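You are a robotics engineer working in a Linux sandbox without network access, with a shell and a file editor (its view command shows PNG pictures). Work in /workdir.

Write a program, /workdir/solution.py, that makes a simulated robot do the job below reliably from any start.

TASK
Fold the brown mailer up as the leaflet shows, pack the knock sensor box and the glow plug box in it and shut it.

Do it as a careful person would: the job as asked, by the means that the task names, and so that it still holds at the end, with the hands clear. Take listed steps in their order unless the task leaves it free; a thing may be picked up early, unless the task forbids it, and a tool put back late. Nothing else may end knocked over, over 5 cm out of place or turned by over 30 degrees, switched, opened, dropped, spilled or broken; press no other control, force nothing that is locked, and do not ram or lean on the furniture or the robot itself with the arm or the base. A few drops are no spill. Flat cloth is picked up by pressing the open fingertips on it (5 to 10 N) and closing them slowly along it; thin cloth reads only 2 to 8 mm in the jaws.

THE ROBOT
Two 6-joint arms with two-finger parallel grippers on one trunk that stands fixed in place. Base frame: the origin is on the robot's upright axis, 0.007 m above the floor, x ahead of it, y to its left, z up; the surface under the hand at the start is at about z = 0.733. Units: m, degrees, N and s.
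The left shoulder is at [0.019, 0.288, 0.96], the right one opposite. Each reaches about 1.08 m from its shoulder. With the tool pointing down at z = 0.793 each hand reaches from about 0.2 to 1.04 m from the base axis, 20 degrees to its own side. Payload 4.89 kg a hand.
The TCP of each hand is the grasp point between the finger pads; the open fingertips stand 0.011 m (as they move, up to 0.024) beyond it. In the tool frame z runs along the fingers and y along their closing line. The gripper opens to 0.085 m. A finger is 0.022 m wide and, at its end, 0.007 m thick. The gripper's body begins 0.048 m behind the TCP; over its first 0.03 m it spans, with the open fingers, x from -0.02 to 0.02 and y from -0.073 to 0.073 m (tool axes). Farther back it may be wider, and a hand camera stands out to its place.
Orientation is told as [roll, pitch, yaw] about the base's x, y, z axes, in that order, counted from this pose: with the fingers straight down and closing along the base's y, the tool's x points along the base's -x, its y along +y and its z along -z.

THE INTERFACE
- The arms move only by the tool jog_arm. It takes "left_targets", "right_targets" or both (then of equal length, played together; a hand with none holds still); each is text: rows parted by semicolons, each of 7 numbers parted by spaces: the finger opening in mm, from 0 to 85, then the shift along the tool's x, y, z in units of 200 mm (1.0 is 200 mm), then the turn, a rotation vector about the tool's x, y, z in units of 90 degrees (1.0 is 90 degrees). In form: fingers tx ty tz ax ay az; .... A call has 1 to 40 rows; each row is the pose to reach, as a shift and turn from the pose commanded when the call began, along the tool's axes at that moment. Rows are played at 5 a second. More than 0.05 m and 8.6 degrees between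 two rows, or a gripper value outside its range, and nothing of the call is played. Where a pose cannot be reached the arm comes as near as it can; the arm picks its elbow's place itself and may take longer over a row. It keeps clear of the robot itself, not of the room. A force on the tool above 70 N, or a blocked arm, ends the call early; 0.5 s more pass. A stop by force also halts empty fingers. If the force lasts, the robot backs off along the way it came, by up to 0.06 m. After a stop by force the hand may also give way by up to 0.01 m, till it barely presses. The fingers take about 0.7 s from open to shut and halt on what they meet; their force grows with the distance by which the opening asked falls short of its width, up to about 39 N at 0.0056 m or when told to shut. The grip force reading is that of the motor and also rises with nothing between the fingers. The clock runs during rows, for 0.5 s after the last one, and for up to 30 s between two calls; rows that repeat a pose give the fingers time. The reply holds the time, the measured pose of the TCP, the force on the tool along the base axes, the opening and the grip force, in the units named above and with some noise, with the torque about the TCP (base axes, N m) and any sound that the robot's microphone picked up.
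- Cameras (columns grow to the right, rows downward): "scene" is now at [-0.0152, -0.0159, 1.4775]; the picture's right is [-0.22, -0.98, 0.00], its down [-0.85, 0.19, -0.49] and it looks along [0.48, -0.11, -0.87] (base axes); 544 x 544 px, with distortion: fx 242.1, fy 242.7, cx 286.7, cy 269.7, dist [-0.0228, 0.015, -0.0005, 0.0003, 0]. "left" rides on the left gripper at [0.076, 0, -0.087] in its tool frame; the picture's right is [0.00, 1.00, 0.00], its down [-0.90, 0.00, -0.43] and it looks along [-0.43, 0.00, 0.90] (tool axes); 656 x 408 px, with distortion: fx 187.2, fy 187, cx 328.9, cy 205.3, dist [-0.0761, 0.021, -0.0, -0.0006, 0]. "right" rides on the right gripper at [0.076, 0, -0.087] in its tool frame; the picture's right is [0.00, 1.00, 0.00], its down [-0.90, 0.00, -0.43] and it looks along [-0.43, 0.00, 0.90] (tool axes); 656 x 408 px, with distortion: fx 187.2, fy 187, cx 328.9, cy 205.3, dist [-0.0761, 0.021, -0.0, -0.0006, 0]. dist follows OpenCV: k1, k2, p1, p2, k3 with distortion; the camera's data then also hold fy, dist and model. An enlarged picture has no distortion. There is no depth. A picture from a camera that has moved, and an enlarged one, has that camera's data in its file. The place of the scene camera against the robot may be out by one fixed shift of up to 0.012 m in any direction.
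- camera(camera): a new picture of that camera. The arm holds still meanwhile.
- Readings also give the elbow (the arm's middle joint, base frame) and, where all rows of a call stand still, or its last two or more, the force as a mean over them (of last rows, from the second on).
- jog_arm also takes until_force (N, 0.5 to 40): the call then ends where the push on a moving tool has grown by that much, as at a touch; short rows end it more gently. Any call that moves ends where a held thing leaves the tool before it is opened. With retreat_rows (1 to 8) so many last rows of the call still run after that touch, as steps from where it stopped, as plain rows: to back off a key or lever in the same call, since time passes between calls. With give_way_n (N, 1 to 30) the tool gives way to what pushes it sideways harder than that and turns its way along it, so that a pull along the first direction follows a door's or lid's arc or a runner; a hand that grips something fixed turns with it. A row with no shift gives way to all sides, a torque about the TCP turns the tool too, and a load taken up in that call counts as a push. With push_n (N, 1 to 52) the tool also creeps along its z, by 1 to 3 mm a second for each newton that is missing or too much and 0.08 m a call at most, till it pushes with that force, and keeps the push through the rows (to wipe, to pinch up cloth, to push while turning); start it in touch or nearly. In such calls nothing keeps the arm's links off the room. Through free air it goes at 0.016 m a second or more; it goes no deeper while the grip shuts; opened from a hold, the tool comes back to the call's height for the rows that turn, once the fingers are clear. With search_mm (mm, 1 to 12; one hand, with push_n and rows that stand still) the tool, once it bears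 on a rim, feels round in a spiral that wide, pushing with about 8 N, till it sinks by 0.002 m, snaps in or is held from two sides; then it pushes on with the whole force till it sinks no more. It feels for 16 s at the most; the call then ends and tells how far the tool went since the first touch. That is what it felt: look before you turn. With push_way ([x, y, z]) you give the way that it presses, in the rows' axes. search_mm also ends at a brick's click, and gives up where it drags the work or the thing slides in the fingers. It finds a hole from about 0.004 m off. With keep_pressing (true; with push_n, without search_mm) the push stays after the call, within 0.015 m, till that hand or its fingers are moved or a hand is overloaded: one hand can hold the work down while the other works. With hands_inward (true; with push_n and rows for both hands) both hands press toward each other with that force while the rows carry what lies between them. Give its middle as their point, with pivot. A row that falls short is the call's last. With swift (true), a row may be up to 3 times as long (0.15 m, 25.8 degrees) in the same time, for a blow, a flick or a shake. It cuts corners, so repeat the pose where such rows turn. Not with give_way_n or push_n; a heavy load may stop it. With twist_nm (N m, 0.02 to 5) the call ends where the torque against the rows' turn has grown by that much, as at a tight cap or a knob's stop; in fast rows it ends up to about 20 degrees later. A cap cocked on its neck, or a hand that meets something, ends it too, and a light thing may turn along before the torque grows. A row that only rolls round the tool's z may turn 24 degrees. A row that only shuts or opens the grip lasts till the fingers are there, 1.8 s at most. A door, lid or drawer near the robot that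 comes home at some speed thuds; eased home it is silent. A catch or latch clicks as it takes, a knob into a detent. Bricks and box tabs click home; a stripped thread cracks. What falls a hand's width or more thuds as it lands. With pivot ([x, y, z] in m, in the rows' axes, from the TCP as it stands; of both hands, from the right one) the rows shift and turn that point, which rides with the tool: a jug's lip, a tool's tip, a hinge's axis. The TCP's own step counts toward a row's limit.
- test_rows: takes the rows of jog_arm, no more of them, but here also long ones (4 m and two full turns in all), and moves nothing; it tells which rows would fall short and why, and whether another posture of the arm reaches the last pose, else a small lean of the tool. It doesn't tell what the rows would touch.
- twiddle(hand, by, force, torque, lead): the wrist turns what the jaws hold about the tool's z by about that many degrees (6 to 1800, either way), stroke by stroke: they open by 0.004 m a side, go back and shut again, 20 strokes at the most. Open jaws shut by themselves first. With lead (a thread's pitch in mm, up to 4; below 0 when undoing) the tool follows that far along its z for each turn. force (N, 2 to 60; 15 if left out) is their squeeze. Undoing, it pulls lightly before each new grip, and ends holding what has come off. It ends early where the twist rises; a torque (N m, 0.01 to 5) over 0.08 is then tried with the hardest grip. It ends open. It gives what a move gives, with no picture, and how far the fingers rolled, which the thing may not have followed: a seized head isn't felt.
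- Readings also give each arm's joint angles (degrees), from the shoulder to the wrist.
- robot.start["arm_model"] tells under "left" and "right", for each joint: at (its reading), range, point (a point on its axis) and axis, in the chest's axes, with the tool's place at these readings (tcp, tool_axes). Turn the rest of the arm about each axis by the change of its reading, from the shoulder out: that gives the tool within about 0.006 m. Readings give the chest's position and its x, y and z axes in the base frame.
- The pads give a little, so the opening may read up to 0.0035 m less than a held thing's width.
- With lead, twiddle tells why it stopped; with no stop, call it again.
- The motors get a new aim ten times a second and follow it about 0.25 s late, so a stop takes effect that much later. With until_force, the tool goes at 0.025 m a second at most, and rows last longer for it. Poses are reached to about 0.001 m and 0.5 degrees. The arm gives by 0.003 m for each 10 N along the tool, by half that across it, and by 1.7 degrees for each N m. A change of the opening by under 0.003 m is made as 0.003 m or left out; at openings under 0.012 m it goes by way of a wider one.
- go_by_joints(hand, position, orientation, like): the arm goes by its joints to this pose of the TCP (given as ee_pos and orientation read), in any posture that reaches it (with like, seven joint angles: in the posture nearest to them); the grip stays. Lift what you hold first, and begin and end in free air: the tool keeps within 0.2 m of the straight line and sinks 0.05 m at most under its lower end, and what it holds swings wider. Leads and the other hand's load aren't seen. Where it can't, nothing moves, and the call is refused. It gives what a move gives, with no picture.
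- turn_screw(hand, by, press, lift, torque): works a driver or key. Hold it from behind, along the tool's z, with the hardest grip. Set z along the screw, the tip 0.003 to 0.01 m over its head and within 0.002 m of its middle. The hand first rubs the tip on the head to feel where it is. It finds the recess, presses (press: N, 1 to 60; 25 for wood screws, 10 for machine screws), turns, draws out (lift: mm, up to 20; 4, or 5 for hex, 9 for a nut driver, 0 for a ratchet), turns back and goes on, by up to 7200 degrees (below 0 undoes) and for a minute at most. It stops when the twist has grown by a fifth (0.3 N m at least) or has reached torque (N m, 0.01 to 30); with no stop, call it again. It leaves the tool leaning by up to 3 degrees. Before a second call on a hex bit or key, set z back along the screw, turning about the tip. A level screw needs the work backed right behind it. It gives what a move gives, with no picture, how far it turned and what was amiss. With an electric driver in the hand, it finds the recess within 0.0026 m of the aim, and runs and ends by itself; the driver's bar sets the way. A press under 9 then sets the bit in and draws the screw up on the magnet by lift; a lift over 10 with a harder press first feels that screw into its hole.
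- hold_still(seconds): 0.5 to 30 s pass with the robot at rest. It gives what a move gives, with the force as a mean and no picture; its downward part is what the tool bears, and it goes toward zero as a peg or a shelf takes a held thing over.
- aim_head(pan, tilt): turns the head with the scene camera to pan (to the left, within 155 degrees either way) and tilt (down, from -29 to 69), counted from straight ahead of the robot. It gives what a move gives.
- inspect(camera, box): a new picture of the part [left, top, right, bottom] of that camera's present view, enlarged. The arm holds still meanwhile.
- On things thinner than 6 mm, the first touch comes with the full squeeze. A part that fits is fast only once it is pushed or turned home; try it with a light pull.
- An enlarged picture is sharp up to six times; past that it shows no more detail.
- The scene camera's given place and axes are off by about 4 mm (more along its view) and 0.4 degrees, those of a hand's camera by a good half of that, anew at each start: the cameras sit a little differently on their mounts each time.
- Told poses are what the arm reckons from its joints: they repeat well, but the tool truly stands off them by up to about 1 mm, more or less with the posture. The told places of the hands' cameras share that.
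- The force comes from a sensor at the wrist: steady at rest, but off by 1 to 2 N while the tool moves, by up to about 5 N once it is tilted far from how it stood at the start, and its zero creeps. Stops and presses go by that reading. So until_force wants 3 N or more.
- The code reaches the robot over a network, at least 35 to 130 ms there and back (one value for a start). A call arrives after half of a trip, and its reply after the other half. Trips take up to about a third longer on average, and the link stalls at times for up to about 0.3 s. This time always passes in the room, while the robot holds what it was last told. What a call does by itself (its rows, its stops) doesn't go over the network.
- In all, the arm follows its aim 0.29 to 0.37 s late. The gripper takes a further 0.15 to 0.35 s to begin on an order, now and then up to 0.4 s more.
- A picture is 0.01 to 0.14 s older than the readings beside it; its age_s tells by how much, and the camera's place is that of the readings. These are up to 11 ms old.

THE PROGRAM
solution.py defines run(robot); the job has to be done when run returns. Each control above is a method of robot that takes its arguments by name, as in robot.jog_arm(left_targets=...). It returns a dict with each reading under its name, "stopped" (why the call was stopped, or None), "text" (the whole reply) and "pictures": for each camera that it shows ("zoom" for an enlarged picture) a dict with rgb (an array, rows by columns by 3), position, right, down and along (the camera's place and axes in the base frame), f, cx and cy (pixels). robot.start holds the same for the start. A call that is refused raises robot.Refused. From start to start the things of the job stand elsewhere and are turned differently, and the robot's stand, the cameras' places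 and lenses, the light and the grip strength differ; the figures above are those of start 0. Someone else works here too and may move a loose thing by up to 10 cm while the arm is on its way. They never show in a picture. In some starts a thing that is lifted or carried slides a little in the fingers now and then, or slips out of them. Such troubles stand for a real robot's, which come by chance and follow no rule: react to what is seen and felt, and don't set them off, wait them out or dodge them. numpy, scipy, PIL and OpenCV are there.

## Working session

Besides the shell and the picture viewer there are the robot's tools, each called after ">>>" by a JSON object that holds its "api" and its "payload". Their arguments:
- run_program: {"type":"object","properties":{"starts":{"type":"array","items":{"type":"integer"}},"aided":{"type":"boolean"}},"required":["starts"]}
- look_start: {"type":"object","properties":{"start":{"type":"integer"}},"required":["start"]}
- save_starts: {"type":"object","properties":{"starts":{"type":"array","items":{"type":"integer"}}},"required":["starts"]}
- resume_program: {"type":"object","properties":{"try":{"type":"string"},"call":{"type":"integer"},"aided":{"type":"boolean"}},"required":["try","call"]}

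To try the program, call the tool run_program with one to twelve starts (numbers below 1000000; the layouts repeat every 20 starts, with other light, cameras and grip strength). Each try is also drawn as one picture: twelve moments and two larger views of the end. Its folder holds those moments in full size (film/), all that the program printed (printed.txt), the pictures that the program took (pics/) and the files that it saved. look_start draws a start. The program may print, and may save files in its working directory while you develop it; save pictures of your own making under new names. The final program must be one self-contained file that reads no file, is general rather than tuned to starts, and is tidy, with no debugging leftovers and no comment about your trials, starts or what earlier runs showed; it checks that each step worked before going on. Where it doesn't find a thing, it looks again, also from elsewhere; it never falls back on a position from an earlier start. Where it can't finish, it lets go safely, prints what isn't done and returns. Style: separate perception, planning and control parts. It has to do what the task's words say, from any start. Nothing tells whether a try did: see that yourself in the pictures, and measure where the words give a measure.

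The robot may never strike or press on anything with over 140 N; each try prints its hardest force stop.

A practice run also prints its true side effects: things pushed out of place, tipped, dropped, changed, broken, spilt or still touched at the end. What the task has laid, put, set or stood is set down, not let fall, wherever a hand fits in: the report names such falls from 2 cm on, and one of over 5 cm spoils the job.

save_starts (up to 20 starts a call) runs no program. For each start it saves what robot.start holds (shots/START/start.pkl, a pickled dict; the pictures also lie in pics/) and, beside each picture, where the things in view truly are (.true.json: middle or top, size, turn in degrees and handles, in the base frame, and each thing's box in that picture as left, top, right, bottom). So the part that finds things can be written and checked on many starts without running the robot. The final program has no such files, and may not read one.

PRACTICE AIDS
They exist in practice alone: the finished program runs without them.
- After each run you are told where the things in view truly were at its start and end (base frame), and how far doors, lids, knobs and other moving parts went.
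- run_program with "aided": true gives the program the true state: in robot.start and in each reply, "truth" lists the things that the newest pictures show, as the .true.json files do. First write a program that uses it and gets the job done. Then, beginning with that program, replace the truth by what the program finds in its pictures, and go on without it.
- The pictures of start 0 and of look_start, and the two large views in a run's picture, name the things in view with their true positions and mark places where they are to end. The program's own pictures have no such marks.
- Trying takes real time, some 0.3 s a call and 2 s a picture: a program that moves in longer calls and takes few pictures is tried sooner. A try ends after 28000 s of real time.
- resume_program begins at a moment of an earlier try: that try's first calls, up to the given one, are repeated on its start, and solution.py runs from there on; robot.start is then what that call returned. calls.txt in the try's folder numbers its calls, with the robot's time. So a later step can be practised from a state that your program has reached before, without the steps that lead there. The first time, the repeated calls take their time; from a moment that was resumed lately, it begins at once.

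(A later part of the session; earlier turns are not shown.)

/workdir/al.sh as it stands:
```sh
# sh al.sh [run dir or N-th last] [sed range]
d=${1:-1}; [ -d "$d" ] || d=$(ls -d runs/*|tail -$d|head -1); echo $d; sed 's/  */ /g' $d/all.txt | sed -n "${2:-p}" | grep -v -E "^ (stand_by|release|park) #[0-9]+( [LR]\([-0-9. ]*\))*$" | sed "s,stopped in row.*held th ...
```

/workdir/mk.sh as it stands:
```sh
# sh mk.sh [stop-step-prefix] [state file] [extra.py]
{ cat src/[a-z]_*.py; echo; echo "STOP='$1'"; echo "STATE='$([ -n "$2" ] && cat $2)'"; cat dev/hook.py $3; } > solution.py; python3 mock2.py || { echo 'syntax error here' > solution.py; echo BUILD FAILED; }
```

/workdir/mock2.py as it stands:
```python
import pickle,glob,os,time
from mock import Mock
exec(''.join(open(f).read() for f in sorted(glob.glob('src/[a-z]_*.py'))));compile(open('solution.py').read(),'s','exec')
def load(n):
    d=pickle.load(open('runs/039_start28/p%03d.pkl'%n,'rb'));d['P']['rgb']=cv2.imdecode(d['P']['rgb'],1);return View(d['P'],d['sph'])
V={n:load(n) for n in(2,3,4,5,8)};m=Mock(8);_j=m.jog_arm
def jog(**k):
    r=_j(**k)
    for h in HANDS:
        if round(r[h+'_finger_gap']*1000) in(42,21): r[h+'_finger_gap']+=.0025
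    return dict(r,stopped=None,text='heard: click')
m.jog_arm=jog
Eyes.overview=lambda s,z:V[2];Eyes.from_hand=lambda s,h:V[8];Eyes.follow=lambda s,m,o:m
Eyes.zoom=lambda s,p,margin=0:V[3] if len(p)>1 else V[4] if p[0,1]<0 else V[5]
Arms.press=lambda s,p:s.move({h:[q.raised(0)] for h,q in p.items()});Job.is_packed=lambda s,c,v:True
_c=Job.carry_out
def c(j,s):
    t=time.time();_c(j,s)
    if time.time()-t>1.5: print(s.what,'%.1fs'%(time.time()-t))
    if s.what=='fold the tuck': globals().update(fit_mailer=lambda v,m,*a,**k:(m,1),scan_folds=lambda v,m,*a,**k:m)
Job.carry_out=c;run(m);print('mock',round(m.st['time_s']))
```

```bash
cd /workdir; sh mk.sh; nproc
```

```text
The mailer is folded, packed and shut.
mock 610
2
```

>>> {"api": "run_program", "payload": {"starts": [21,23,31,47,57,62,40,44,45,48], "aided": true}}

```text
start 21: the program ran to its end; ended at 546 s after 270 calls; force stops 0; side effects: none; picture: runs/049_start21/film.png
truly, at the start (base frame, m): brown mailer middle [0.396, 0.028, 0.738], turned -88.0 degrees; knock sensor box middle [0.561, -0.322, 0.746], turned -127.0 degrees; brown mailer inside top [0.4, 0.028, 0.74], turned -88.0 degrees; glow plug box middle [0.612, 0.285, 0.747], turned -60.0 degrees; leaflet middle [0.773, -0.489, 0.869], turned -97.0 degrees; lift table pump lever middle [0.633, 0.655, 1.013], turned to -0.0 degrees (shut 0.0, open 28.0); brown mailer left lid wing middle [0.567, 0.133, 0.738], turned to 0.0 degrees (shut 90.0, open 0.0); leaflet middle [0.832, 0.009, 0.869], turned -90.0 degrees; lift table release valve middle [0.756, 0.678, 0.832], turned to -0.0 degrees (shut 0.0, open 90.0); brown mailer right lid wing middle [0.573, -0.067, 0.738], turned to 0.0 degrees (shut 90.0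, open 0.0); brown mailer left back ear middle [0.479, 0.14, 0.738], turned to 0.0 degrees (shut 90.0, open 0.0); caliper pad middle [0.445, -0.481, 0.784], turned 83.0 degrees; brown mailer left inner wall middle [0.39, 0.217, 0.738], turned to 0.0 degrees (shut 90.0, open 0.0); brown mailer left wall top middle [0.391, 0.182, 0.738], turned to 0.0 degrees (shut 90.0, open 0.0); brown mailer right back ear middle [0.486, -0.08, 0.738], turned to 0.0 degrees (shut 90.0, open 0.0); brown mailer tuck flap middle [0.653, 0.036, 0.738], turned to -0.0 degrees (shut 90.0, open 0.0)
truly, at the end (base frame, m): brown mailer middle [0.481, -0.016, 0.738], turned -90.0 degrees; knock sensor box middle [0.561, -0.322, 0.746], turned -127.0 degrees; brown mailer inside top [0.485, -0.016, 0.74], turned -90.0 degrees; glow plug box middle [0.612, 0.285, 0.747], turned -60.0 degrees; caliper pad middle [0.445, -0.481, 0.784], turned 83.0 degrees; caliper pad middle [0.381, -0.473, 0.784], turned -97.0 degrees; lift table pump lever middle [0.633, 0.655, 1.013], turned to -0.0 degrees (shut 0.0, open 28.0); pad holder middle [0.413, -0.477, 0.749], turned -97.0 degrees; brown mailer right lid wing middle [0.574, -0.116, 0.843], turned to -0.2 degrees (shut 90.0, open 0.0); brown mailer right wall top middle [0.481, -0.101, 0.801], turned to 90.4 degrees (shut 90.0, open 0.0); brown mailer left lid wing middle [0.575, 0.084, 0.843], turned to -0.4 degrees (shut 90.0, open 0.0); brown mailer right outer wall middle [0.481, -0.104, 0.77], turned to 89.6 degrees (shut 90.0, open 0.0); brown mailer right front ear middle [0.449, -0.101, 0.769], turned to 89.5 degrees (shut 90.0, open 0.0); leaflet middle [0.773, -0.489, 0.869], turned -97.0 degrees; brown mailer left wall top middle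 [0.482, 0.07, 0.801], turned to 90.6 degrees (shut 90.0, open 0.0); brown mailer right inner wall middle [0.481, -0.097, 0.77], turned to 89.0 degrees (shut 90.0, open 0.0)
truly, parts that move: lift table pump lever turns from 0 (shut) to 28 (open) degrees: -0 at the start, -0 to -0 on the way, -0 at the end; brown mailer left lid wing turns from 90 (shut) to 0 (open) degrees: 0 at the start, -0.6 to 0.9 on the way, -0.4 at the end; lift table release valve turns from 0 (shut) to 90 (open) degrees: -0 at the start, -0 to -0 on the way, -0 at the end; brown mailer right lid wing turns from 90 (shut) to 0 (open) degrees: 0 at the start, -1.4 to 2.7 on the way, -0.2 at the end; brown mailer left back ear turns from 90 (shut) to 0 (open) degrees: 0 at the start, -78.8 to 147.3 on the way, 89.5 at the end; brown mailer left inner wall turns from 90 (shut) to 0 (open) degrees: 0 at the start, 0 to 135.7 on the way, 88.8 at the end; brown mailer left wall top turns from 90 (shut) to 0 (open) degrees: 0 at the start, -2.9 to 91.9 on the way, 90.6 at the end; brown mailer right back ear turns from 90 (shut) to 0 (open) degrees: 0 at the start, -78.8 to 147.6 on the way, 89.5 at the end
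Trying to pack the knock sensor box: a finger came down on the knock sensor box.
Trying to pack the knock sensor box: a finger came down on the knock sensor box.
Trying to pack the knock sensor box: a finger came down on the knock sensor box.
Trying to pack the knock sensor box: a finger came down on the knock sensor box.
Stopped: 4 tries to pack the knock sensor box failed. Not done: pack the knock sensor box; pack the glow plug box; fold the right wing in; fold the left wing in; fold the tuck; shut the lid.

start 23: the program ran to its end; ended at 764 s after 376 calls; force stops 0; side effects: none; picture: runs/049_start23/film.png
truly, at the start (base frame, m): brown mailer middle [0.533, 0.097, 0.733], turned -52.0 degrees; knock sensor box middle [0.542, -0.254, 0.741], turned -136.0 degrees; brown mailer inside top [0.536, 0.1, 0.735], turned -52.0 degrees; glow plug box middle [0.482, 0.349, 0.742], turned 38.0 degrees; brown mailer right front ear middle [0.532, -0.043, 0.733], turned to -0.0 degrees (shut 90.0, open 0.0); brown mailer right wall top middle [0.628, -0.025, 0.733], turned to 0.0 degrees (shut 90.0, open 0.0); brown mailer right inner wall middle [0.649, -0.052, 0.733], turned to 0.0 degrees (shut 90.0, open 0.0); brown mailer right outer wall middle [0.607, 0.003, 0.733], turned to -0.0 degrees (shut 90.0, open 0.0); brown mailer front wall middle [0.464, 0.043, 0.733], turned to 0.0 degrees (shut 90.0, open 0.0); brown mailer right back ear middle [0.669, 0.064, 0.733], turned to 0.0 degrees (shut 90.0, open 0.0); brown mailer left lid wing middle [0.609, 0.284, 0.733], turned to 0.0 degrees (shut 90.0, open 0.0); lift table pump lever middle [0.637, 0.779, 1.008], turned to -0.0 degrees (shut 0.0, open 28.0); brown mailer back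 wall middle [0.602, 0.152, 0.733], turned to -0.0 degrees (shut 90.0, open 0.0); brown mailer left back ear middle [0.534, 0.237, 0.733], turned to 0.0 degrees (shut 90.0, open 0.0); caliper pad middle [0.585, -0.376, 0.779], turned -87.0 degrees; brown mailer left front ear middle [0.397, 0.131, 0.733], turned to -0.0 degrees (shut 90.0, open 0.0)
truly, at the end (base frame, m): brown mailer middle [0.512, 0.102, 0.733], turned -89.0 degrees; knock sensor box middle [0.529, 0.102, 0.744], turned -86.0 degrees; brown mailer inside top [0.516, 0.102, 0.735], turned -89.0 degrees; glow plug box middle [0.489, 0.101, 0.745], turned -89.0 degrees; caliper pad middle [0.585, -0.376, 0.779], turned -87.0 degrees; brown mailer left wall top middle [0.511, 0.187, 0.796], turned to 88.9 degrees (shut 90.0, open 0.0); brown mailer left front ear middle [0.479, 0.186, 0.764], turned to 89.5 degrees (shut 90.0, open 0.0); caliper pad middle [0.649, -0.373, 0.779], turned 93.0 degrees; brown mailer left outer wall middle [0.511, 0.19, 0.765], turned to 89.6 degrees (shut 90.0, open 0.0); pad holder middle [0.617, -0.375, 0.744], turned -87.0 degrees; brown mailer left inner wall middle [0.511, 0.183, 0.765], turned to 90.4 degrees (shut 90.0, open 0.0); brown mailer left lid wing middle [0.512, 0.174, 0.771], turned to 100.8 degrees (shut 90.0, open 0.0); brown mailer left back ear middle [0.542, 0.187, 0.763], turned to 89.5 degrees (shut 90.0, open 0.0); brown mailer lid middle [0.512, 0.102, 0.794], turned to 91.3 degrees (shut 90.0, open 0.0); brown mailer front wall middle [0.455, 0.101, 0.764], turned to 89.3 degrees (shut 90.0, open 0.0); brown mailer tuck flap middle [0.458, 0.101, 0.764], turned to 88.3 degrees (shut 90.0, open 0.0)
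truly, parts that move: brown mailer right front ear turns from 90 (shut) to 0 (open) degrees: -0 at the start, -78.9 to 147.6 on the way, 89.5 at the end; brown mailer right wall top turns from 90 (shut) to 0 (open) degrees: 0 at the start, -3.1 to 90.4 on the way, 89.2 at the end; brown mailer right inner wall turns from 90 (shut) to 0 (open) degrees: 0 at the start, 0 to 134.4 on the way, 90.2 at the end; brown mailer right outer wall turns from 90 (shut) to 0 (open) degrees: -0 at the start, -0 to 90.4 on the way, 89.6 at the end; brown mailer front wall turns from 90 (shut) to 0 (open) degrees: 0 at the start, 0 to 161.8 on the way, 89.3 at the end; brown mailer right back ear turns from 90 (shut) to 0 (open) degrees: 0 at the start, -78.8 to 151.1 on the way, 89.5 at the end; brown mailer left lid wing turns from 90 (shut) to 0 (open) degrees: 0 at the start, -0.7 to 170.9 on the way, 100.8 at the end; lift table pump lever turns from 0 (shut) to 28 (open) degrees: -0 at the start, -0 to -0 on the way, -0 at the end
Trying to pack the knock sensor box: a finger came down on the knock sensor box.
The mailer is folded, packed and shut.

start 31: the program ran to its end; ended at 817 s after 408 calls; force stops 1, the hardest at 122 N; side effects: none; picture: runs/049_start31/film.png
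truly, at the start (base frame, m): brown mailer middle [0.409, -0.062, 0.737], turned -123.0 degrees; knock sensor box middle [0.381, -0.402, 0.745], turned -179.0 degrees; brown mailer inside top [0.412, -0.064, 0.739], turned -123.0 degrees; glow plug box middle [0.637, 0.104, 0.746], turned 45.0 degrees; brown mailer left inner wall middle [0.512, 0.097, 0.737], turned to 0.0 degrees (shut 90.0, open 0.0); brown mailer left wall top middle [0.493, 0.068, 0.737], turned to 0.0 degrees (shut 90.0, open 0.0); brown mailer left back ear middle [0.541, -0.017, 0.737], turned to 0.0 degrees (shut 90.0, open 0.0); brown mailer left outer wall middle [0.474, 0.039, 0.737], turned to -0.0 degrees (shut 90.0, open 0.0); brown mailer left lid wing middle [0.61, -0.073, 0.737], turned to 0.0 degrees (shut 90.0, open 0.0); caliper pad middle [0.421, -0.56, 0.783], turned 84.0 degrees; brown mailer left front ear middle [0.396, 0.078, 0.737], turned to -0.0 degrees (shut 90.0, open 0.0); brown mailer right lid wing middle [0.501, -0.241, 0.737], turned to 0.0 degrees (shut 90.0, open 0.0); leaflet middle [0.805, -0.05, 0.869], turned -92.0 degrees; brown mailer back wall middle [0.483, -0.11, 0.737], turned to -0.0 degrees (shut 90.0, open 0.0); caliper pad middle [0.357, -0.554, 0.783], turned -96.0 degrees; leaflet middle [0.749, -0.565, 0.869], turned -96.0 degrees
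truly, at the end (base frame, m): brown mailer middle [0.469, -0.006, 0.737], turned -92.0 degrees; knock sensor box middle [0.485, -0.006, 0.748], turned -91.0 degrees; brown mailer inside top [0.473, -0.006, 0.739], turned -92.0 degrees; glow plug box middle [0.444, -0.006, 0.749], turned 89.0 degrees; lift table pump lever middle [0.594, 0.578, 1.012], turned to -0.0 degrees (shut 0.0, open 28.0); caliper pad middle [0.421, -0.56, 0.783], turned 84.0 degrees; caliper pad middle [0.357, -0.554, 0.783], turned -96.0 degrees; pad holder middle [0.389, -0.557, 0.748], turned -96.0 degrees; brown mailer right wall top middle [0.466, -0.091, 0.8], turned to 91.4 degrees (shut 90.0, open 0.0); brown mailer left wall top middle [0.471, 0.079, 0.8], turned to 89.7 degrees (shut 90.0, open 0.0); lift table release valve middle [0.717, 0.603, 0.831], turned to -0.0 degrees (shut 0.0, open 90.0); brown mailer right outer wall middle [0.466, -0.095, 0.769], turned to 89.6 degrees (shut 90.0, open 0.0); leaflet middle [0.749, -0.565, 0.869], turned -96.0 degrees; brown mailer right front ear middle [0.434, -0.09, 0.768], turned to 89.5 degrees (shut 90.0, open 0.0); brown mailer right lid wing middle [0.467, -0.082, 0.775], turned to 92.4 degrees (shut 90.0, open 0.0); brown mailer right inner wall middle [0.466, -0.087, 0.769], turned to 87.9 degrees (shut 90.0, open 0.0)
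truly, parts that move: brown mailer left inner wall turns from 90 (shut) to 0 (open) degrees: 0 at the start, 0 to 136.5 on the way, 89.7 at the end; brown mailer left wall top turns from 90 (shut) to 0 (open) degrees: 0 at the start, -3 to 91 on the way, 89.7 at the end; brown mailer left back ear turns from 90 (shut) to 0 (open) degrees: 0 at the start, -78.8 to 149.2 on the way, 89.5 at the end; brown mailer left outer wall turns from 90 (shut) to 0 (open) degrees: -0 at the start, -0 to 90.4 on the way, 89.6 at the end; brown mailer left lid wing turns from 90 (shut) to 0 (open) degrees: 0 at the start, -0.5 to 170.7 on the way, 100.6 at the end; brown mailer left front ear turns from 90 (shut) to 0 (open) degrees: -0 at the start, -78.9 to 146.8 on the way, 89.5 at the end; brown mailer right lid wing turns from 90 (shut) to 0 (open) degrees: 0 at the start, -1.2 to 156.9 on the way, 92.4 at the end; brown mailer back wall turns from 90 (shut) to 0 (open) degrees: -0 at the start, -0 to 122.6 on the way, 91.1 at the end
Trying to lift the front wall: stopped in row 7 (right hand): the force on the tool passed its limit at 122 N (the readings are from after the stop); the commanded pose is now the measured one.
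The mailer is folded, packed and shut.

start 47: the program ran to its end; ended at 830 s after 386 calls; force stops 1, the hardest at 70 N; side effects: none; picture: runs/049_start47/film.png
truly, at the start (base frame, m): brown mailer middle [0.728, 0.071, 0.751], turned -37.0 degrees; knock sensor box middle [0.793, -0.299, 0.759], turned -10.0 degrees; brown mailer inside top [0.731, 0.074, 0.753], turned -37.0 degrees; glow plug box middle [0.61, 0.31, 0.76], turned -40.0 degrees; brown mailer left back ear middle [0.692, 0.207, 0.751], turned to 0.0 degrees (shut 90.0, open 0.0); brown mailer left lid wing middle [0.753, 0.271, 0.751], turned to 0.0 degrees (shut 90.0, open 0.0); brown mailer left inner wall middle [0.577, 0.185, 0.751], turned to 0.0 degrees (shut 90.0, open 0.0); brown mailer left wall top middle [0.604, 0.164, 0.751], turned to 0.0 degrees (shut 90.0, open 0.0); brown mailer left outer wall middle [0.632, 0.143, 0.751], turned to -0.0 degrees (shut 90.0, open 0.0); brown mailer back wall middle [0.781, 0.142, 0.751], turned to -0.0 degrees (shut 90.0, open 0.0); brown mailer lid middle [0.833, 0.211, 0.751], turned to -0.0 degrees (shut 90.0, open 0.0); brown mailer left front ear middle [0.588, 0.068, 0.751], turned to -0.0 degrees (shut 90.0, open 0.0); brown mailer tuck flap middle [0.883, 0.277, 0.751], turned to -0.0 degrees (shut 90.0, open 0.0); brown mailer right front ear middle [0.764, -0.064, 0.751], turned to -0.0 degrees (shut 90.0, open 0.0); brown mailer front wall middle [0.676, 0.001, 0.751], turned to 0.0 degrees (shut 90.0, open 0.0); caliper pad middle [0.785, -0.444, 0.797], turned -83.0 degrees
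truly, at the end (base frame, m): brown mailer middle [0.641, 0.045, 0.751], turned -90.0 degrees; knock sensor box middle [0.659, 0.043, 0.762], turned 90.0 degrees; brown mailer inside top [0.645, 0.045, 0.753], turned -90.0 degrees; glow plug box middle [0.618, 0.046, 0.763], turned -90.0 degrees; brown mailer left wall top middle [0.641, 0.13, 0.814], turned to 90.1 degrees (shut 90.0, open 0.0); brown mailer left front ear middle [0.609, 0.13, 0.782], turned to 89.5 degrees (shut 90.0, open 0.0)
truly, parts that move: brown mailer left back ear turns from 90 (shut) to 0 (open) degrees: 0 at the start, -78.8 to 147.4 on the way, 89.5 at the end; brown mailer left lid wing turns from 90 (shut) to 0 (open) degrees: 0 at the start, -1.5 to 172 on the way, 101.7 at the end; brown mailer left inner wall turns from 90 (shut) to 0 (open) degrees: 0 at the start, 0 to 137.1 on the way, 89.3 at the end; brown mailer left wall top turns from 90 (shut) to 0 (open) degrees: 0 at the start, -3.1 to 91.5 on the way, 90.1 at the end; brown mailer left outer wall turns from 90 (shut) to 0 (open) degrees: -0 at the start, -0 to 90.4 on the way, 89.6 at the end; brown mailer back wall turns from 90 (shut) to 0 (open) degrees: -0 at the start, -0 to 124 on the way, 91.2 at the end; brown mailer lid turns from 90 (shut) to 0 (open) degrees: -0 at the start, -75.9 to 91.2 on the way, 91.2 at the end; brown mailer left front ear turns from 90 (shut) to 0 (open) degrees: -0 at the start, -78.9 to 148 on the way, 89.5 at the end
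Trying to lift the tuck: stopped in row 11 (right hand): the force on the tool passed its limit at 70 N (the readings are from after the stop); the commanded pose is now the measured one.
Trying to fold the back wall up: a pose is out of reach.
Letting go: a pose is out of reach.
The mailer is folded, packed and shut.

start 57: the program ran to its end; ended at 737 s after 347 calls; force stops 0; side effects: none; picture: runs/049_start57/film.png
truly, at the start (base frame, m): brown mailer middle [0.439, -0.043, 0.751], turned -72.0 degrees; knock sensor box middle [0.44, -0.424, 0.758], turned 162.0 degrees; brown mailer inside top [0.443, -0.041, 0.752], turned -72.0 degrees; glow plug box middle [0.492, 0.248, 0.76], turned -175.0 degrees; lift table pump lever middle [0.668, 0.576, 1.025], turned to -0.0 degrees (shut 0.0, open 28.0); brown mailer left lid wing middle [0.575, 0.107, 0.751], turned to 0.0 degrees (shut 90.0, open 0.0); brown mailer tuck flap middle [0.684, 0.037, 0.751], turned to -0.0 degrees (shut 90.0, open 0.0); brown mailer right inner wall middle [0.498, -0.223, 0.751], turned to 0.0 degrees (shut 90.0, open 0.0); brown mailer left back ear middle [0.488, 0.089, 0.751], turned to 0.0 degrees (shut 90.0, open 0.0); leaflet middle [0.805, -0.569, 0.882], turned -97.0 degrees; brown mailer lid middle [0.605, 0.011, 0.751], turned to -0.0 degrees (shut 90.0, open 0.0); brown mailer right wall top middle [0.487, -0.19, 0.751], turned to 0.0 degrees (shut 90.0, open 0.0); caliper pad middle [0.477, -0.559, 0.797], turned 83.0 degrees; brown mailer right back ear middle [0.556, -0.121, 0.751], turned to 0.0 degrees (shut 90.0, open 0.0); brown mailer right outer wall middle [0.476, -0.157, 0.751], turned to -0.0 degrees (shut 90.0, open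 0.0); lift table release valve middle [0.792, 0.599, 0.844], turned to -0.0 degrees (shut 0.0, open 90.0)
truly, at the end (base frame, m): brown mailer middle [0.498, -0.081, 0.751], turned -90.0 degrees; brown mailer inside top [0.502, -0.081, 0.752], turned -90.0 degrees; glow plug box middle [0.474, -0.082, 0.763], turned 90.0 degrees; lift table pump lever middle [0.668, 0.576, 1.025], turned to -0.0 degrees (shut 0.0, open 28.0); caliper pad middle [0.413, -0.551, 0.797], turned -97.0 degrees; caliper pad middle [0.477, -0.559, 0.797], turned 83.0 degrees; pad holder middle [0.445, -0.555, 0.761], turned -97.0 degrees; brown mailer right wall top middle [0.498, -0.167, 0.814], turned to 90.7 degrees (shut 90.0, open 0.0); brown mailer right front ear middle [0.466, -0.166, 0.781], turned to 89.5 degrees (shut 90.0, open 0.0); brown mailer right outer wall middle [0.498, -0.17, 0.782], turned to 89.6 degrees (shut 90.0, open 0.0); brown mailer right inner wall middle [0.498, -0.163, 0.783], turned to 88.6 degrees (shut 90.0, open 0.0); brown mailer right lid wing middle [0.499, -0.154, 0.789], turned to 101.5 degrees (shut 90.0, open 0.0); brown mailer right back ear middle [0.529, -0.167, 0.78], turned to 89.5 degrees (shut 90.0, open 0.0); brown mailer lid middle [0.499, -0.081, 0.811], turned to 91.2 degrees (shut 90.0, open 0.0); brown mailer front wall middle [0.441, -0.081, 0.782], turned to 89.2 degrees (shut 90.0, open 0.0); brown mailer tuck flap middle [0.444, -0.081, 0.781], turned to 88.4 degrees (shut 90.0, open 0.0)
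truly, parts that move: lift table pump lever turns from 0 (shut) to 28 (open) degrees: -0 at the start, -0 to -0 on the way, -0 at the end; brown mailer left lid wing turns from 90 (shut) to 0 (open) degrees: 0 at the start, -0.7 to 172 on the way, 101.5 at the end; brown mailer tuck flap turns from 90 (shut) to 0 (open) degrees: -0 at the start, -0 to 106.4 on the way, 88.4 at the end; brown mailer right inner wall turns from 90 (shut) to 0 (open) degrees: 0 at the start, 0 to 135.5 on the way, 88.6 at the end; brown mailer left back ear turns from 90 (shut) to 0 (open) degrees: 0 at the start, -78.8 to 146.1 on the way, 89.5 at the end; brown mailer lid turns from 90 (shut) to 0 (open) degrees: -0 at the start, -76.1 to 91.2 on the way, 91.2 at the end; brown mailer right wall top turns from 90 (shut) to 0 (open) degrees: 0 at the start, -2.9 to 92.1 on the way, 90.7 at the end; brown mailer right back ear turns from 90 (shut) to 0 (open) degrees: 0 at the start, -78.8 to 146.6 on the way, 89.5 at the end
The mailer is folded, packed and shut.

start 62: the program ran to its end; ended at 758 s after 387 calls; force stops 0; side effects: none; picture: runs/049_start62/film.png
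truly, at the start (base frame, m): brown mailer middle [0.435, -0.027, 0.739], turned -122.0 degrees; knock sensor box middle [0.472, -0.336, 0.746], turned -69.0 degrees; brown mailer inside top [0.438, -0.029, 0.74], turned -122.0 degrees; glow plug box middle [0.497, 0.257, 0.748], turned 68.0 degrees; brown mailer left inner wall middle [0.536, 0.133, 0.739], turned to 0.0 degrees (shut 90.0, open 0.0); brown mailer right lid wing middle [0.529, -0.205, 0.739], turned to 0.0 degrees (shut 90.0, open 0.0); brown mailer left wall top middle [0.517, 0.104, 0.739], turned to 0.0 degrees (shut 90.0, open 0.0); brown mailer tuck flap middle [0.652, -0.164, 0.739], turned to -0.0 degrees (shut 90.0, open 0.0); brown mailer lid middle [0.582, -0.12, 0.739], turned to -0.0 degrees (shut 90.0, open 0.0); brown mailer left outer wall middle [0.499, 0.075, 0.739], turned to -0.0 degrees (shut 90.0, open 0.0); brown mailer right back ear middle [0.449, -0.166, 0.739], turned to 0.0 degrees (shut 90.0, open 0.0); brown mailer left front ear middle [0.42, 0.112, 0.739], turned to -0.0 degrees (shut 90.0, open 0.0); brown mailer left back ear middle [0.567, 0.02, 0.739], turned to 0.0 degrees (shut 90.0, open 0.0); brown mailer back wall middle [0.509, -0.074, 0.739], turned to -0.0 degrees (shut 90.0, open 0.0); leaflet middle [0.8, -0.446, 0.87], turned -89.0 degrees; caliper pad middle [0.474, -0.481, 0.785], turned 91.0 degrees
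truly, at the end (base frame, m): brown mailer middle [0.469, 0.001, 0.739], turned -90.0 degrees; knock sensor box middle [0.484, 0.001, 0.749], turned -90.0 degrees; brown mailer inside top [0.473, 0.001, 0.74], turned -90.0 degrees; glow plug box middle [0.445, -0.002, 0.751], turned 90.0 degrees; lift table pump lever middle [0.513, 0.67, 1.014], turned to -0.0 degrees (shut 0.0, open 28.0); caliper pad middle [0.41, -0.481, 0.785], turned -89.0 degrees; caliper pad middle [0.474, -0.481, 0.785], turned 91.0 degrees; pad holder middle [0.442, -0.481, 0.749], turned -89.0 degrees; brown mailer left wall top middle [0.47, 0.086, 0.802], turned to 90.8 degrees (shut 90.0, open 0.0); brown mailer right wall top middle [0.468, -0.084, 0.802], turned to 90.6 degrees (shut 90.0, open 0.0); brown mailer left outer wall middle [0.47, 0.089, 0.771], turned to 89.6 degrees (shut 90.0, open 0.0); brown mailer right outer wall middle [0.468, -0.088, 0.771], turned to 89.6 degrees (shut 90.0, open 0.0); brown mailer left front ear middle [0.438, 0.086, 0.769], turned to 89.5 degrees (shut 90.0, open 0.0); brown mailer right front ear middle [0.437, -0.084, 0.769], turned to 89.5 degrees (shut 90.0, open 0.0); brown mailer left inner wall middle [0.47, 0.082, 0.771], turned to 88.6 degrees (shut 90.0, open 0.0); brown mailer right inner wall middle [0.468, -0.08, 0.771], turned to 88.8 degrees (shut 90.0, open 0.0)
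truly, parts that move: brown mailer left inner wall turns from 90 (shut) to 0 (open) degrees: 0 at the start, 0 to 137.1 on the way, 88.6 at the end; brown mailer right lid wing turns from 90 (shut) to 0 (open) degrees: 0 at the start, -1.9 to 172 on the way, 101.5 at the end; brown mailer left wall top turns from 90 (shut) to 0 (open) degrees: 0 at the start, -3.2 to 92.2 on the way, 90.8 at the end; brown mailer tuck flap turns from 90 (shut) to 0 (open) degrees: -0 at the start, -0 to 105.9 on the way, 88.4 at the end; brown mailer lid turns from 90 (shut) to 0 (open) degrees: -0 at the start, -76.8 to 91.2 on the way, 91.2 at the end; brown mailer left outer wall turns from 90 (shut) to 0 (open) degrees: -0 at the start, -0 to 90.4 on the way, 89.6 at the end; brown mailer right back ear turns from 90 (shut) to 0 (open) degrees: 0 at the start, -78.8 to 148.9 on the way, 89.5 at the end; brown mailer left front ear turns from 90 (shut) to 0 (open) degrees: -0 at the start, -78.9 to 148.6 on the way, 89.5 at the end
The mailer is folded, packed and shut.

start 40: the program ran to its end; ended at 754 s after 389 calls; force stops 0; side effects: none; picture: runs/049_start40/film.png
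truly, at the start (base frame, m): brown mailer middle [0.509, -0.042, 0.739], turned -157.0 degrees; knock sensor box middle [0.483, -0.344, 0.747], turned -44.0 degrees; brown mailer inside top [0.511, -0.046, 0.741], turned -157.0 degrees; glow plug box middle [0.629, 0.207, 0.748], turned 34.0 degrees; brown mailer left front ear middle [0.577, 0.08, 0.739], turned to -0.0 degrees (shut 90.0, open 0.0); brown mailer front wall middle [0.475, 0.039, 0.739], turned to 0.0 degrees (shut 90.0, open 0.0); brown mailer tuck flap middle [0.608, -0.279, 0.739], turned to -0.0 degrees (shut 90.0, open 0.0); brown mailer left wall top middle [0.652, 0.018, 0.739], turned to 0.0 degrees (shut 90.0, open 0.0); brown mailer left inner wall middle [0.684, 0.031, 0.739], turned to 0.0 degrees (shut 90.0, open 0.0); brown mailer left outer wall middle [0.62, 0.004, 0.739], turned to -0.0 degrees (shut 90.0, open 0.0); brown mailer lid middle [0.576, -0.203, 0.739], turned to -0.0 degrees (shut 90.0, open 0.0); brown mailer right lid wing middle [0.484, -0.242, 0.739], turned to 0.0 degrees (shut 90.0, open 0.0); brown mailer left lid wing middle [0.669, -0.165, 0.739], turned to 0.0 degrees (shut 90.0, open 0.0); brown mailer back wall middle [0.543, -0.123, 0.739], turned to -0.0 degrees (shut 90.0, open 0.0); lift table pump lever middle [0.697, 0.567, 1.014], turned to -0.0 degrees (shut 0.0, open 28.0); brown mailer right back ear middle [0.441, -0.164, 0.739], turned to 0.0 degrees (shut 90.0, open 0.0)
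truly, at the end (base frame, m): brown mailer middle [0.508, -0.1, 0.739], turned -90.0 degrees; knock sensor box middle [0.523, -0.101, 0.75], turned 90.0 degrees; brown mailer inside top [0.512, -0.1, 0.741], turned -90.0 degrees; glow plug box middle [0.484, -0.104, 0.751], turned -90.0 degrees; lift table pump lever middle [0.697, 0.567, 1.014], turned to -0.0 degrees (shut 0.0, open 28.0); brown mailer right wall top middle [0.508, -0.186, 0.802], turned to 90.6 degrees (shut 90.0, open 0.0); caliper pad middle [0.512, -0.574, 0.785], turned -93.0 degrees; brown mailer right front ear middle [0.476, -0.185, 0.77], turned to 89.5 degrees (shut 90.0, open 0.0); brown mailer right outer wall middle [0.508, -0.189, 0.771], turned to 89.6 degrees (shut 90.0, open 0.0); caliper pad middle [0.575, -0.578, 0.785], turned 87.0 degrees; brown mailer right inner wall middle [0.508, -0.182, 0.771], turned to 88.7 degrees (shut 90.0, open 0.0); brown mailer right lid wing middle [0.509, -0.173, 0.777], turned to 101.0 degrees (shut 90.0, open 0.0); brown mailer right back ear middle [0.539, -0.186, 0.769], turned to 89.5 degrees (shut 90.0, open 0.0); pad holder middle [0.544, -0.576, 0.75], turned -93.0 degrees; brown mailer lid middle [0.509, -0.1, 0.8], turned to 91.2 degrees (shut 90.0, open 0.0); brown mailer front wall middle [0.451, -0.1, 0.771], turned to 89.2 degrees (shut 90.0, open 0.0)
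truly, parts that move: brown mailer left front ear turns from 90 (shut) to 0 (open) degrees: -0 at the start, -78.9 to 148.2 on the way, 89.5 at the end; brown mailer front wall turns from 90 (shut) to 0 (open) degrees: 0 at the start, 0 to 161.7 on the way, 89.2 at the end; brown mailer tuck flap turns from 90 (shut) to 0 (open) degrees: -0 at the start, -0 to 105.3 on the way, 88.4 at the end; brown mailer left wall top turns from 90 (shut) to 0 (open) degrees: 0 at the start, -2.9 to 92.2 on the way, 90.9 at the end; brown mailer left inner wall turns from 90 (shut) to 0 (open) degrees: 0 at the start, 0 to 137.3 on the way, 88.5 at the end; brown mailer left outer wall turns from 90 (shut) to 0 (open) degrees: -0 at the start, -0 to 90.4 on the way, 89.6 at the end; brown mailer lid turns from 90 (shut) to 0 (open) degrees: -0 at the start, -75.5 to 91.2 on the way, 91.2 at the end; brown mailer right lid wing turns from 90 (shut) to 0 (open) degrees: 0 at the start, -1.8 to 171.3 on the way, 101 at the end
The mailer is folded, packed and shut.

start 44: the program ran to its end; ended at 723 s after 350 calls; force stops 0; side effects: none; picture: runs/049_start44/film.png
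truly, at the start (base frame, m): brown mailer middle [0.486, -0.109, 0.739], turned -76.0 degrees; knock sensor box middle [0.513, -0.382, 0.746], turned 170.0 degrees; brown mailer inside top [0.49, -0.108, 0.74], turned -76.0 degrees; glow plug box middle [0.542, 0.242, 0.748], turned -169.0 degrees; caliper pad middle [0.519, -0.576, 0.785], turned 88.0 degrees; caliper pad middle [0.455, -0.574, 0.785], turned -92.0 degrees; brown mailer left lid wing middle [0.63, 0.031, 0.739], turned to 0.0 degrees (shut 90.0, open 0.0); pad holder middle [0.487, -0.575, 0.749], turned -92.0 degrees; leaflet middle [0.847, -0.556, 0.87], turned -92.0 degrees; leaflet middle [0.881, -0.014, 0.87], turned -89.0 degrees; brown mailer right inner wall middle [0.533, -0.292, 0.739], turned to 0.0 degrees (shut 90.0, open 0.0); brown mailer left back ear middle [0.542, 0.019, 0.739], turned to 0.0 degrees (shut 90.0, open 0.0); brown mailer tuck flap middle [0.735, -0.045, 0.739], turned to -0.0 degrees (shut 90.0, open 0.0); brown mailer right wall top middle [0.524, -0.259, 0.739], turned to 0.0 degrees (shut 90.0, open 0.0); lift table pump lever middle [0.609, 0.572, 1.014], turned to -0.0 degrees (shut 0.0, open 28.0); brown mailer lid middle [0.655, -0.066, 0.739], turned to -0.0 degrees (shut 90.0, open 0.0)
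truly, at the end (base frame, m): brown mailer middle [0.502, -0.1, 0.739], turned -90.0 degrees; brown mailer inside top [0.506, -0.1, 0.74], turned -90.0 degrees; glow plug box middle [0.477, -0.104, 0.751], turned 90.0 degrees; lift table pump lever middle [0.609, 0.572, 1.014], turned to -0.0 degrees (shut 0.0, open 28.0); caliper pad middle [0.455, -0.574, 0.785], turned -92.0 degrees; brown mailer right wall top middle [0.502, -0.185, 0.802], turned to 89.9 degrees (shut 90.0, open 0.0); caliper pad middle [0.519, -0.576, 0.785], turned 88.0 degrees; brown mailer right front ear middle [0.47, -0.185, 0.77], turned to 89.5 degrees (shut 90.0, open 0.0); pad holder middle [0.487, -0.575, 0.749], turned -92.0 degrees; brown mailer right outer wall middle [0.502, -0.189, 0.771], turned to 89.6 degrees (shut 90.0, open 0.0); brown mailer right inner wall middle [0.502, -0.182, 0.771], turned to 89.4 degrees (shut 90.0, open 0.0); brown mailer right lid wing middle [0.502, -0.173, 0.777], turned to 101.5 degrees (shut 90.0, open 0.0); brown mailer right back ear middle [0.533, -0.185, 0.769], turned to 89.5 degrees (shut 90.0, open 0.0); brown mailer lid middle [0.502, -0.1, 0.8], turned to 90.9 degrees (shut 90.0, open 0.0); brown mailer front wall middle [0.445, -0.1, 0.77], turned to 89.2 degrees (shut 90.0, open 0.0); brown mailer tuck flap middle [0.448, -0.1, 0.77], turned to 88.8 degrees (shut 90.0, open 0.0)
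truly, parts that move: brown mailer left lid wing turns from 90 (shut) to 0 (open) degrees: 0 at the start, -0.5 to 172 on the way, 101.5 at the end; brown mailer right inner wall turns from 90 (shut) to 0 (open) degrees: 0 at the start, 0 to 136.2 on the way, 89.4 at the end; brown mailer left back ear turns from 90 (shut) to 0 (open) degrees: 0 at the start, -78.8 to 146.6 on the way, 89.5 at the end; brown mailer tuck flap turns from 90 (shut) to 0 (open) degrees: -0 at the start, -0 to 106.1 on the way, 88.8 at the end; brown mailer right wall top turns from 90 (shut) to 0 (open) degrees: 0 at the start, -3.3 to 91.1 on the way, 89.9 at the end; lift table pump lever turns from 0 (shut) to 28 (open) degrees: -0 at the start, -0 to -0 on the way, -0 at the end; brown mailer lid turns from 90 (shut) to 0 (open) degrees: -0 at the start, -75.9 to 90.9 on the way, 90.9 at the end; brown mailer right front ear turns from 90 (shut) to 0 (open) degrees: -0 at the start, -78.9 to 145.7 on the way, 89.5 at the end
Trying to pack the knock sensor box: the knock sensor box slipped out.
The mailer is folded, packed and shut.

start 45: the program ran to its end; ended at 773 s after 377 calls; force stops 0; side effects: none; picture: runs/049_start45/film.png
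truly, at the start (base frame, m): brown mailer middle [0.481, -0.026, 0.746], turned -155.0 degrees; knock sensor box middle [0.373, -0.275, 0.753], turned 6.0 degrees; brown mailer inside top [0.482, -0.03, 0.747], turned -155.0 degrees; glow plug box middle [0.483, 0.246, 0.755], turned 129.0 degrees; leaflet middle [0.834, -0.48, 0.877], turned -90.0 degrees; brown mailer tuck flap middle [0.588, -0.26, 0.746], turned to -0.0 degrees (shut 90.0, open 0.0); caliper pad middle [0.508, -0.511, 0.792], turned 90.0 degrees; brown mailer lid middle [0.553, -0.185, 0.746], turned to -0.0 degrees (shut 90.0, open 0.0); brown mailer left lid wing middle [0.645, -0.144, 0.746], turned to 0.0 degrees (shut 90.0, open 0.0); pad holder middle [0.476, -0.511, 0.756], turned -90.0 degrees; brown mailer right lid wing middle [0.462, -0.227, 0.746], turned to 0.0 degrees (shut 90.0, open 0.0); caliper pad middle [0.444, -0.512, 0.792], turned -90.0 degrees; lift table pump lever middle [0.557, 0.639, 1.02], turned to -0.0 degrees (shut 0.0, open 28.0); brown mailer left front ear middle [0.545, 0.098, 0.746], turned to -0.0 degrees (shut 90.0, open 0.0); brown mailer back wall middle [0.517, -0.106, 0.746], turned to -0.0 degrees (shut 90.0, open 0.0); brown mailer left back ear middle [0.617, -0.059, 0.746], turned to 0.0 degrees (shut 90.0, open 0.0)
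truly, at the end (base frame, m): brown mailer middle [0.491, -0.037, 0.746], turned -90.0 degrees; knock sensor box middle [0.505, -0.041, 0.756], turned 89.0 degrees; brown mailer inside top [0.495, -0.037, 0.747], turned -90.0 degrees; glow plug box middle [0.467, -0.04, 0.758], turned 91.0 degrees; lift table pump lever middle [0.557, 0.639, 1.02], turned to -0.0 degrees (shut 0.0, open 28.0); caliper pad middle [0.444, -0.512, 0.792], turned -90.0 degrees; caliper pad middle [0.508, -0.511, 0.792], turned 90.0 degrees; pad holder middle [0.476, -0.511, 0.756], turned -90.0 degrees; brown mailer right wall top middle [0.491, -0.123, 0.809], turned to 90.1 degrees (shut 90.0, open 0.0); brown mailer right front ear middle [0.459, -0.123, 0.776], turned to 89.5 degrees (shut 90.0, open 0.0); brown mailer right outer wall middle [0.491, -0.126, 0.777], turned to 89.6 degrees (shut 90.0, open 0.0); brown mailer right inner wall middle [0.491, -0.119, 0.778], turned to 89.2 degrees (shut 90.0, open 0.0); brown mailer right lid wing middle [0.492, -0.11, 0.783], turned to 100.2 degrees (shut 90.0, open 0.0); brown mailer right back ear middle [0.522, -0.122, 0.775], turned to 89.5 degrees (shut 90.0, open 0.0); lift table release valve middle [0.677, 0.677, 0.839], turned to -0.0 degrees (shut 0.0, open 90.0); brown mailer left wall top middle [0.49, 0.048, 0.809], turned to 90.5 degrees (shut 90.0, open 0.0)
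truly, parts that move: brown mailer tuck flap turns from 90 (shut) to 0 (open) degrees: -0 at the start, -0 to 105.8 on the way, 88.4 at the end; brown mailer lid turns from 90 (shut) to 0 (open) degrees: -0 at the start, -76.3 to 91.2 on the way, 91.2 at the end; brown mailer left lid wing turns from 90 (shut) to 0 (open) degrees: 0 at the start, -0.7 to 172 on the way, 101.6 at the end; brown mailer right lid wing turns from 90 (shut) to 0 (open) degrees: 0 at the start, -1.3 to 171.2 on the way, 100.2 at the end; lift table pump lever turns from 0 (shut) to 28 (open) degrees: -0 at the start, -0 to -0 on the way, -0 at the end; brown mailer left front ear turns from 90 (shut) to 0 (open) degrees: -0 at the start, -78.9 to 149.4 on the way, 89.5 at the end; brown mailer back wall turns from 90 (shut) to 0 (open) degrees: -0 at the start, -0 to 122.5 on the way, 91.1 at the end; brown mailer left back ear turns from 90 (shut) to 0 (open) degrees: 0 at the start, -78.8 to 146.7 on the way, 89.5 at the end
The mailer is folded, packed and shut.

start 48: the program ran to its end; ended at 793 s after 391 calls; force stops 0; side effects: none; picture: runs/049_start48/film.png
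truly, at the start (base frame, m): brown mailer middle [0.509, -0.02, 0.744], turned -66.0 degrees; knock sensor box middle [0.393, -0.31, 0.752], turned 142.0 degrees; brown mailer inside top [0.513, -0.019, 0.746], turned -66.0 degrees; glow plug box middle [0.465, 0.264, 0.753], turned -14.0 degrees; brown mailer left lid wing middle [0.628, 0.142, 0.744], turned to 0.0 degrees (shut 90.0, open 0.0); lift table pump lever middle [0.647, 0.595, 1.019], turned to -0.0 degrees (shut 0.0, open 28.0); brown mailer left back ear middle [0.544, 0.115, 0.744], turned to 0.0 degrees (shut 90.0, open 0.0); brown mailer tuck flap middle [0.744, 0.084, 0.744], turned to -0.0 degrees (shut 90.0, open 0.0); brown mailer lid middle [0.668, 0.051, 0.744], turned to 0.0 degrees (shut 90.0, open 0.0); brown mailer right inner wall middle [0.586, -0.193, 0.744], turned to 0.0 degrees (shut 90.0, open 0.0); brown mailer left inner wall middle [0.432, 0.153, 0.744], turned to -0.0 degrees (shut 90.0, open 0.0); brown mailer right wall top middle [0.572, -0.162, 0.744], turned to 0.0 degrees (shut 90.0, open 0.0); brown mailer left wall top middle [0.446, 0.121, 0.744], turned to -0.0 degrees (shut 90.0, open 0.0); brown mailer left outer wall middle [0.46, 0.089, 0.744], turned to -0.0 degrees (shut 90.0, open 0.0); brown mailer back wall middle [0.59, 0.016, 0.744], turned to 0.0 degrees (shut 90.0, open 0.0); brown mailer right outer wall middle [0.558, -0.13, 0.744], turned to -0.0 degrees (shut 90.0, open 0.0)
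truly, at the end (base frame, m): brown mailer middle [0.492, -0.062, 0.744], turned -90.0 degrees; brown mailer inside top [0.496, -0.062, 0.746], turned -90.0 degrees; glow plug box middle [0.47, -0.059, 0.756], turned -89.0 degrees; lift table pump lever middle [0.647, 0.595, 1.019], turned to -0.0 degrees (shut 0.0, open 28.0); caliper pad middle [0.409, -0.536, 0.79], turned -96.0 degrees; caliper pad middle [0.473, -0.543, 0.79], turned 84.0 degrees; pad holder middle [0.441, -0.54, 0.755], turned -96.0 degrees; brown mailer right wall top middle [0.493, -0.147, 0.807], turned to 90.7 degrees (shut 90.0, open 0.0); brown mailer right front ear middle [0.461, -0.148, 0.775], turned to 89.5 degrees (shut 90.0, open 0.0); brown mailer right outer wall middle [0.493, -0.151, 0.776], turned to 89.6 degrees (shut 90.0, open 0.0); brown mailer right inner wall middle [0.493, -0.144, 0.776], turned to 88.7 degrees (shut 90.0, open 0.0); brown mailer right lid wing middle [0.494, -0.135, 0.782], turned to 99.4 degrees (shut 90.0, open 0.0); brown mailer right back ear middle [0.524, -0.147, 0.774], turned to 89.5 degrees (shut 90.0, open 0.0); brown mailer lid middle [0.493, -0.062, 0.805], turned to 91.2 degrees (shut 90.0, open 0.0)
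truly, parts that move: brown mailer left lid wing turns from 90 (shut) to 0 (open) degrees: 0 at the start, -0.7 to 172 on the way, 101.5 at the end; lift table pump lever turns from 0 (shut) to 28 (open) degrees: -0 at the start, -0 to -0 on the way, -0 at the end; brown mailer left back ear turns from 90 (shut) to 0 (open) degrees: 0 at the start, -78.8 to 148.3 on the way, 89.5 at the end; brown mailer tuck flap turns from 90 (shut) to 0 (open) degrees: -0 at the start, -0 to 106.7 on the way, 88.3 at the end; brown mailer lid turns from 90 (shut) to 0 (open) degrees: 0 at the start, -76 to 91.2 on the way, 91.2 at the end; brown mailer right inner wall turns from 90 (shut) to 0 (open) degrees: 0 at the start, 0 to 135.6 on the way, 88.7 at the end; brown mailer left inner wall turns from 90 (shut) to 0 (open) degrees: -0 at the start, -0 to 132.6 on the way, 89.2 at the end; brown mailer right wall top turns from 90 (shut) to 0 (open) degrees: 0 at the start, -3.1 to 92.1 on the way, 90.7 at the end
Trying to pack the glow plug box: the glow plug box is not between the fingers.
The mailer is folded, packed and shut.
```

```bash
cd /workdir && cp -r src dev/src049; sh al.sh runs/049_start21 '/> pack the knock/,$p' | head -16; sh al.sh runs/049_start23 '/> pack the knock/,/> pack the glow/p' | grep -E 'pick|>>'; sh al.sh runs/049_start31 '/> lift the front/,/> fold the front/p' | grep -v look; sh al.sh runs/049_start47 '/> lift the tuck/,/> make room/p' | grep -v -E 'look|press'
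```

```text
runs/049_start21
> pack the knock sensor box
 look #230 q0.90 (-0.4 0.0 -0.8|0.3) fw 95/89
 pick #233 R(320 101 119.5)
 pick #235 R(320 102 30.2)
 >> #236 ['stopped in row 4 (right hand): the force on the tool changed by as much as was asked; the commanded ']
 pick #236 R(320 101 16.5)F(1 -0 3)
!!#236 Trying to pack the knock sensor box: a finger came down on the knock sensor box.
 let_go #237 R(320 101 91.2)
 look #239 q0.91 (-0.5 0.0 -0.8|0.2) fw 95/89
 look #240 q0.90 (-0.5 0.1 -0.8|0.2)
 pick #243 R(319 102 118.8)
 pick #245 R(321 103 29.5)
 >> #246 ['stopped in row 4 (right hand): the force on the tool changed by as much as was asked; the commanded ']
 pick #246 R(321 103 17.2)F(0 0 2)
!!#246 Trying to pack the knock sensor box: a finger came down on the knock sensor box.
 pick #250 R(357 25 118.7)
 pick #252 R(358 24 29.0)
 >> #253 ['stopped in row 4 (right hand): the force on the tool changed by as much as was asked; the commanded ']
 pick #253 R(358 25 16.6)F(-1 -0 3)
 pick #260 R(375 79 117.8)
 pick #262 R(374 80 28.1)
 pick #263 R(374 80 8.3)
 pick #264 R(374 80 2.9)g44.8
runs/049_start31
> lift the front wall
 hold #65 L(-13 41 133.7)
 press #67 L(-12 41 15.7)
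 press #68 L(-13 40 6.8)F(-3 5 42)
 lift_edge #70 R(31 -140 8.5)
 lift_edge #71 R(30 -140 -0.9)F(0 0 3)
 >> #72 ['stopped in row 7 (right hand): the force on the tool passed its limit at 122 N (the readings are fro']
 lift_edge #72 L(-13 40 7.7)F(-2 -4 8) R(31 -132 0.1)F(2 -1 -3)
!!#72 Trying to lift the front wall: stopped in row 7 (right hand): the force on the tool passed its limit at 122 N (the readings are from after the stop); the commanded 
 let_go #73 L(-44 56 67.1) R(30 -132 -0.2)F(1 0 2)
 let_go #74 R(30 -136 69.3)
 hold #81 L(-12 40 133.9)
 press #83 L(-12 40 16.0)
 press #84 L(-12 39 7.0)F(-0 5 41)
 lift_edge #86 R(29 -140 8.5)
 lift_edge #87 R(30 -140 -0.9)F(0 0 2)
 lift_edge #88 R(30 -130 -0.3)F(2 -9 9)
 lift_edge #89 R(30 -97 76.0) fw=43
#64 lift front wall t119 =43 q0.99 (-0.6 -0.1 -0.6|0.0)
> fold the front wall up
runs/049_start47
> lift the tuck
 hold #73 R(28 -15 136.2)F(3 2 2)
 lift_edge #79 L(-2 305 8.4)
 lift_edge #80 L(-1 305 1.1)F(-1 -2 6)
 lift_edge #81 L(-1 297 0.9)F(-2 12 5)
 >> #82 ['stopped in row 11 (right hand): the force on the tool passed its limit at 70 N (the readings are fro']
 lift_edge #82 L(-1 290 28.9) R(28 -15 4.0)F(3 1 7) t=7
!!#82 Trying to lift the tuck: stopped in row 11 (right hand): the force on the tool passed its limit at 70 N (the readings are from after the stop); the commanded pose i
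 let_go #83 L(-1 293 99.4)
 let_go #84 R(63 -23 61.8)F(3 2 1) y=145
 hold #91 R(27 -16 133.5)F(2 2 1)
 lift_edge #97 L(-1 304 8.6) R(28 -14 2.6)F(2 -2 46)
 lift_edge #98 L(-1 304 1.1)F(-1 -3 6)
 lift_edge #99 L(-1 296 0.9)F(-0 11 6)
 lift_edge #100 L(-1 269 71.2) t=43
#70 lift tuck t193 =43 q1.00 (-1.9 -0.1 0.1|-0.1) t 52/43
> lift the back wall
 lift_back #103 L(-1 251 6.0)
 lift_back #104 L(-2 229 23.9)g2.7F(-0 3 2) t=90
 lift_back #105 L(-2 11 188.0)g2.7F(-2 -2 2) bw=96 l=8 t=28
 rest #106
 lift_back #107 bw=47 l=1 t=40
#102 lift back wall t216 =47,40,1 q0.97 (-1.0 -0.5 0.1|-0.2)
> fold the back wall up
 fold_back #110 L(-107 146 170.7)
 fold_back #111 L(-107 57 126.7)g30.0 bw=82 l=4
 fold_back #112 bw=89 l=1
 bend #113 L(-108 36 114.3)g3.2F(1 0 12) bw=123 l=-45
 release #114 R(90 -28 104.8)F(3 2 2)
 fold_back #116 L(-108 36 113.4)g3.2F(0 -1 10) R(107 45 164.1)
 fold_back #117 R(105 34 116.6)g2.7 lw=-2
 bend #118 L(-108 0 92.7)g3.2F(0 5 36) R(106 -1 94.6)g3.2F(2 4 38) lbe=-25 l=-60 rbe=-25 x=624
 bend #119 L(-108 -6 79.9)g3.2F(-0 3 28) R(106 -8 81.8)g2.7F(1 1 31) lbe=-75 l=-72 rbe=-75
 rest #120 L(-108 -6 77.9)g3.2F(1 3 23) R(106 -8 79.5)g2.7F(-1 2 27) lbe=-79 l=-74 rbe=-79
 bend #121 L(-107 -7 76.3)g3.2F(3 5 24) R(106 -8 78.4)g2.7F(-1 -0 29)
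 rest #122 L(-107 -7 76.2)g3.2F(2 4 28) R(106 -8 78.4)g2.7F(-0 -1 32)
 bend #123 L(-108 -6 75.9)g2.7F(2 2 31) R(106 -8 78.0)g2.7F(0 -1 35) l=-76
 rest #124
 >> #125 ['right hand out of reach, approached as far as the arm can: row 7 (row 7: joint 3 at its end (1 is at']
 bend #125 L(-108 52 110.7)g3.2F(3 -2 2) R(106 54 111.3)g3.2F(-4 1 1) bw=120 lbe=-45 lw=1 l=-57 rbe=-45 rw=-2 x=631 y=149 yaw=-83
!!#125 Trying to fold the back wall up: a pose is out of reach.
 >> #126 ['right hand out of reach, approached as far as the arm can: row 6 (row 6: joint 3 at its end (1 is at']
 let_go #126 L(-108 53 110.8)g2.7F(1 2 3) R(108 53 115.9)g28.1F(-1 -1 -2) x=632
!!#126 Letting go: a pose is out of reach.
 let_go #127 L(-109 85 173.2)g28.1F(0 2 -0) bw=106 l=-42
 stand_by #128 L(-266 -38 190.6) R(251 1 190.7) rw=0 x=617 y=137 yaw=-94
#109 fold back wall up t267 =106,-42,40,-45,-45 q0.96 (0.0 -0.2 0.1|-0.2) bw 96/106
> make room for the sides
```

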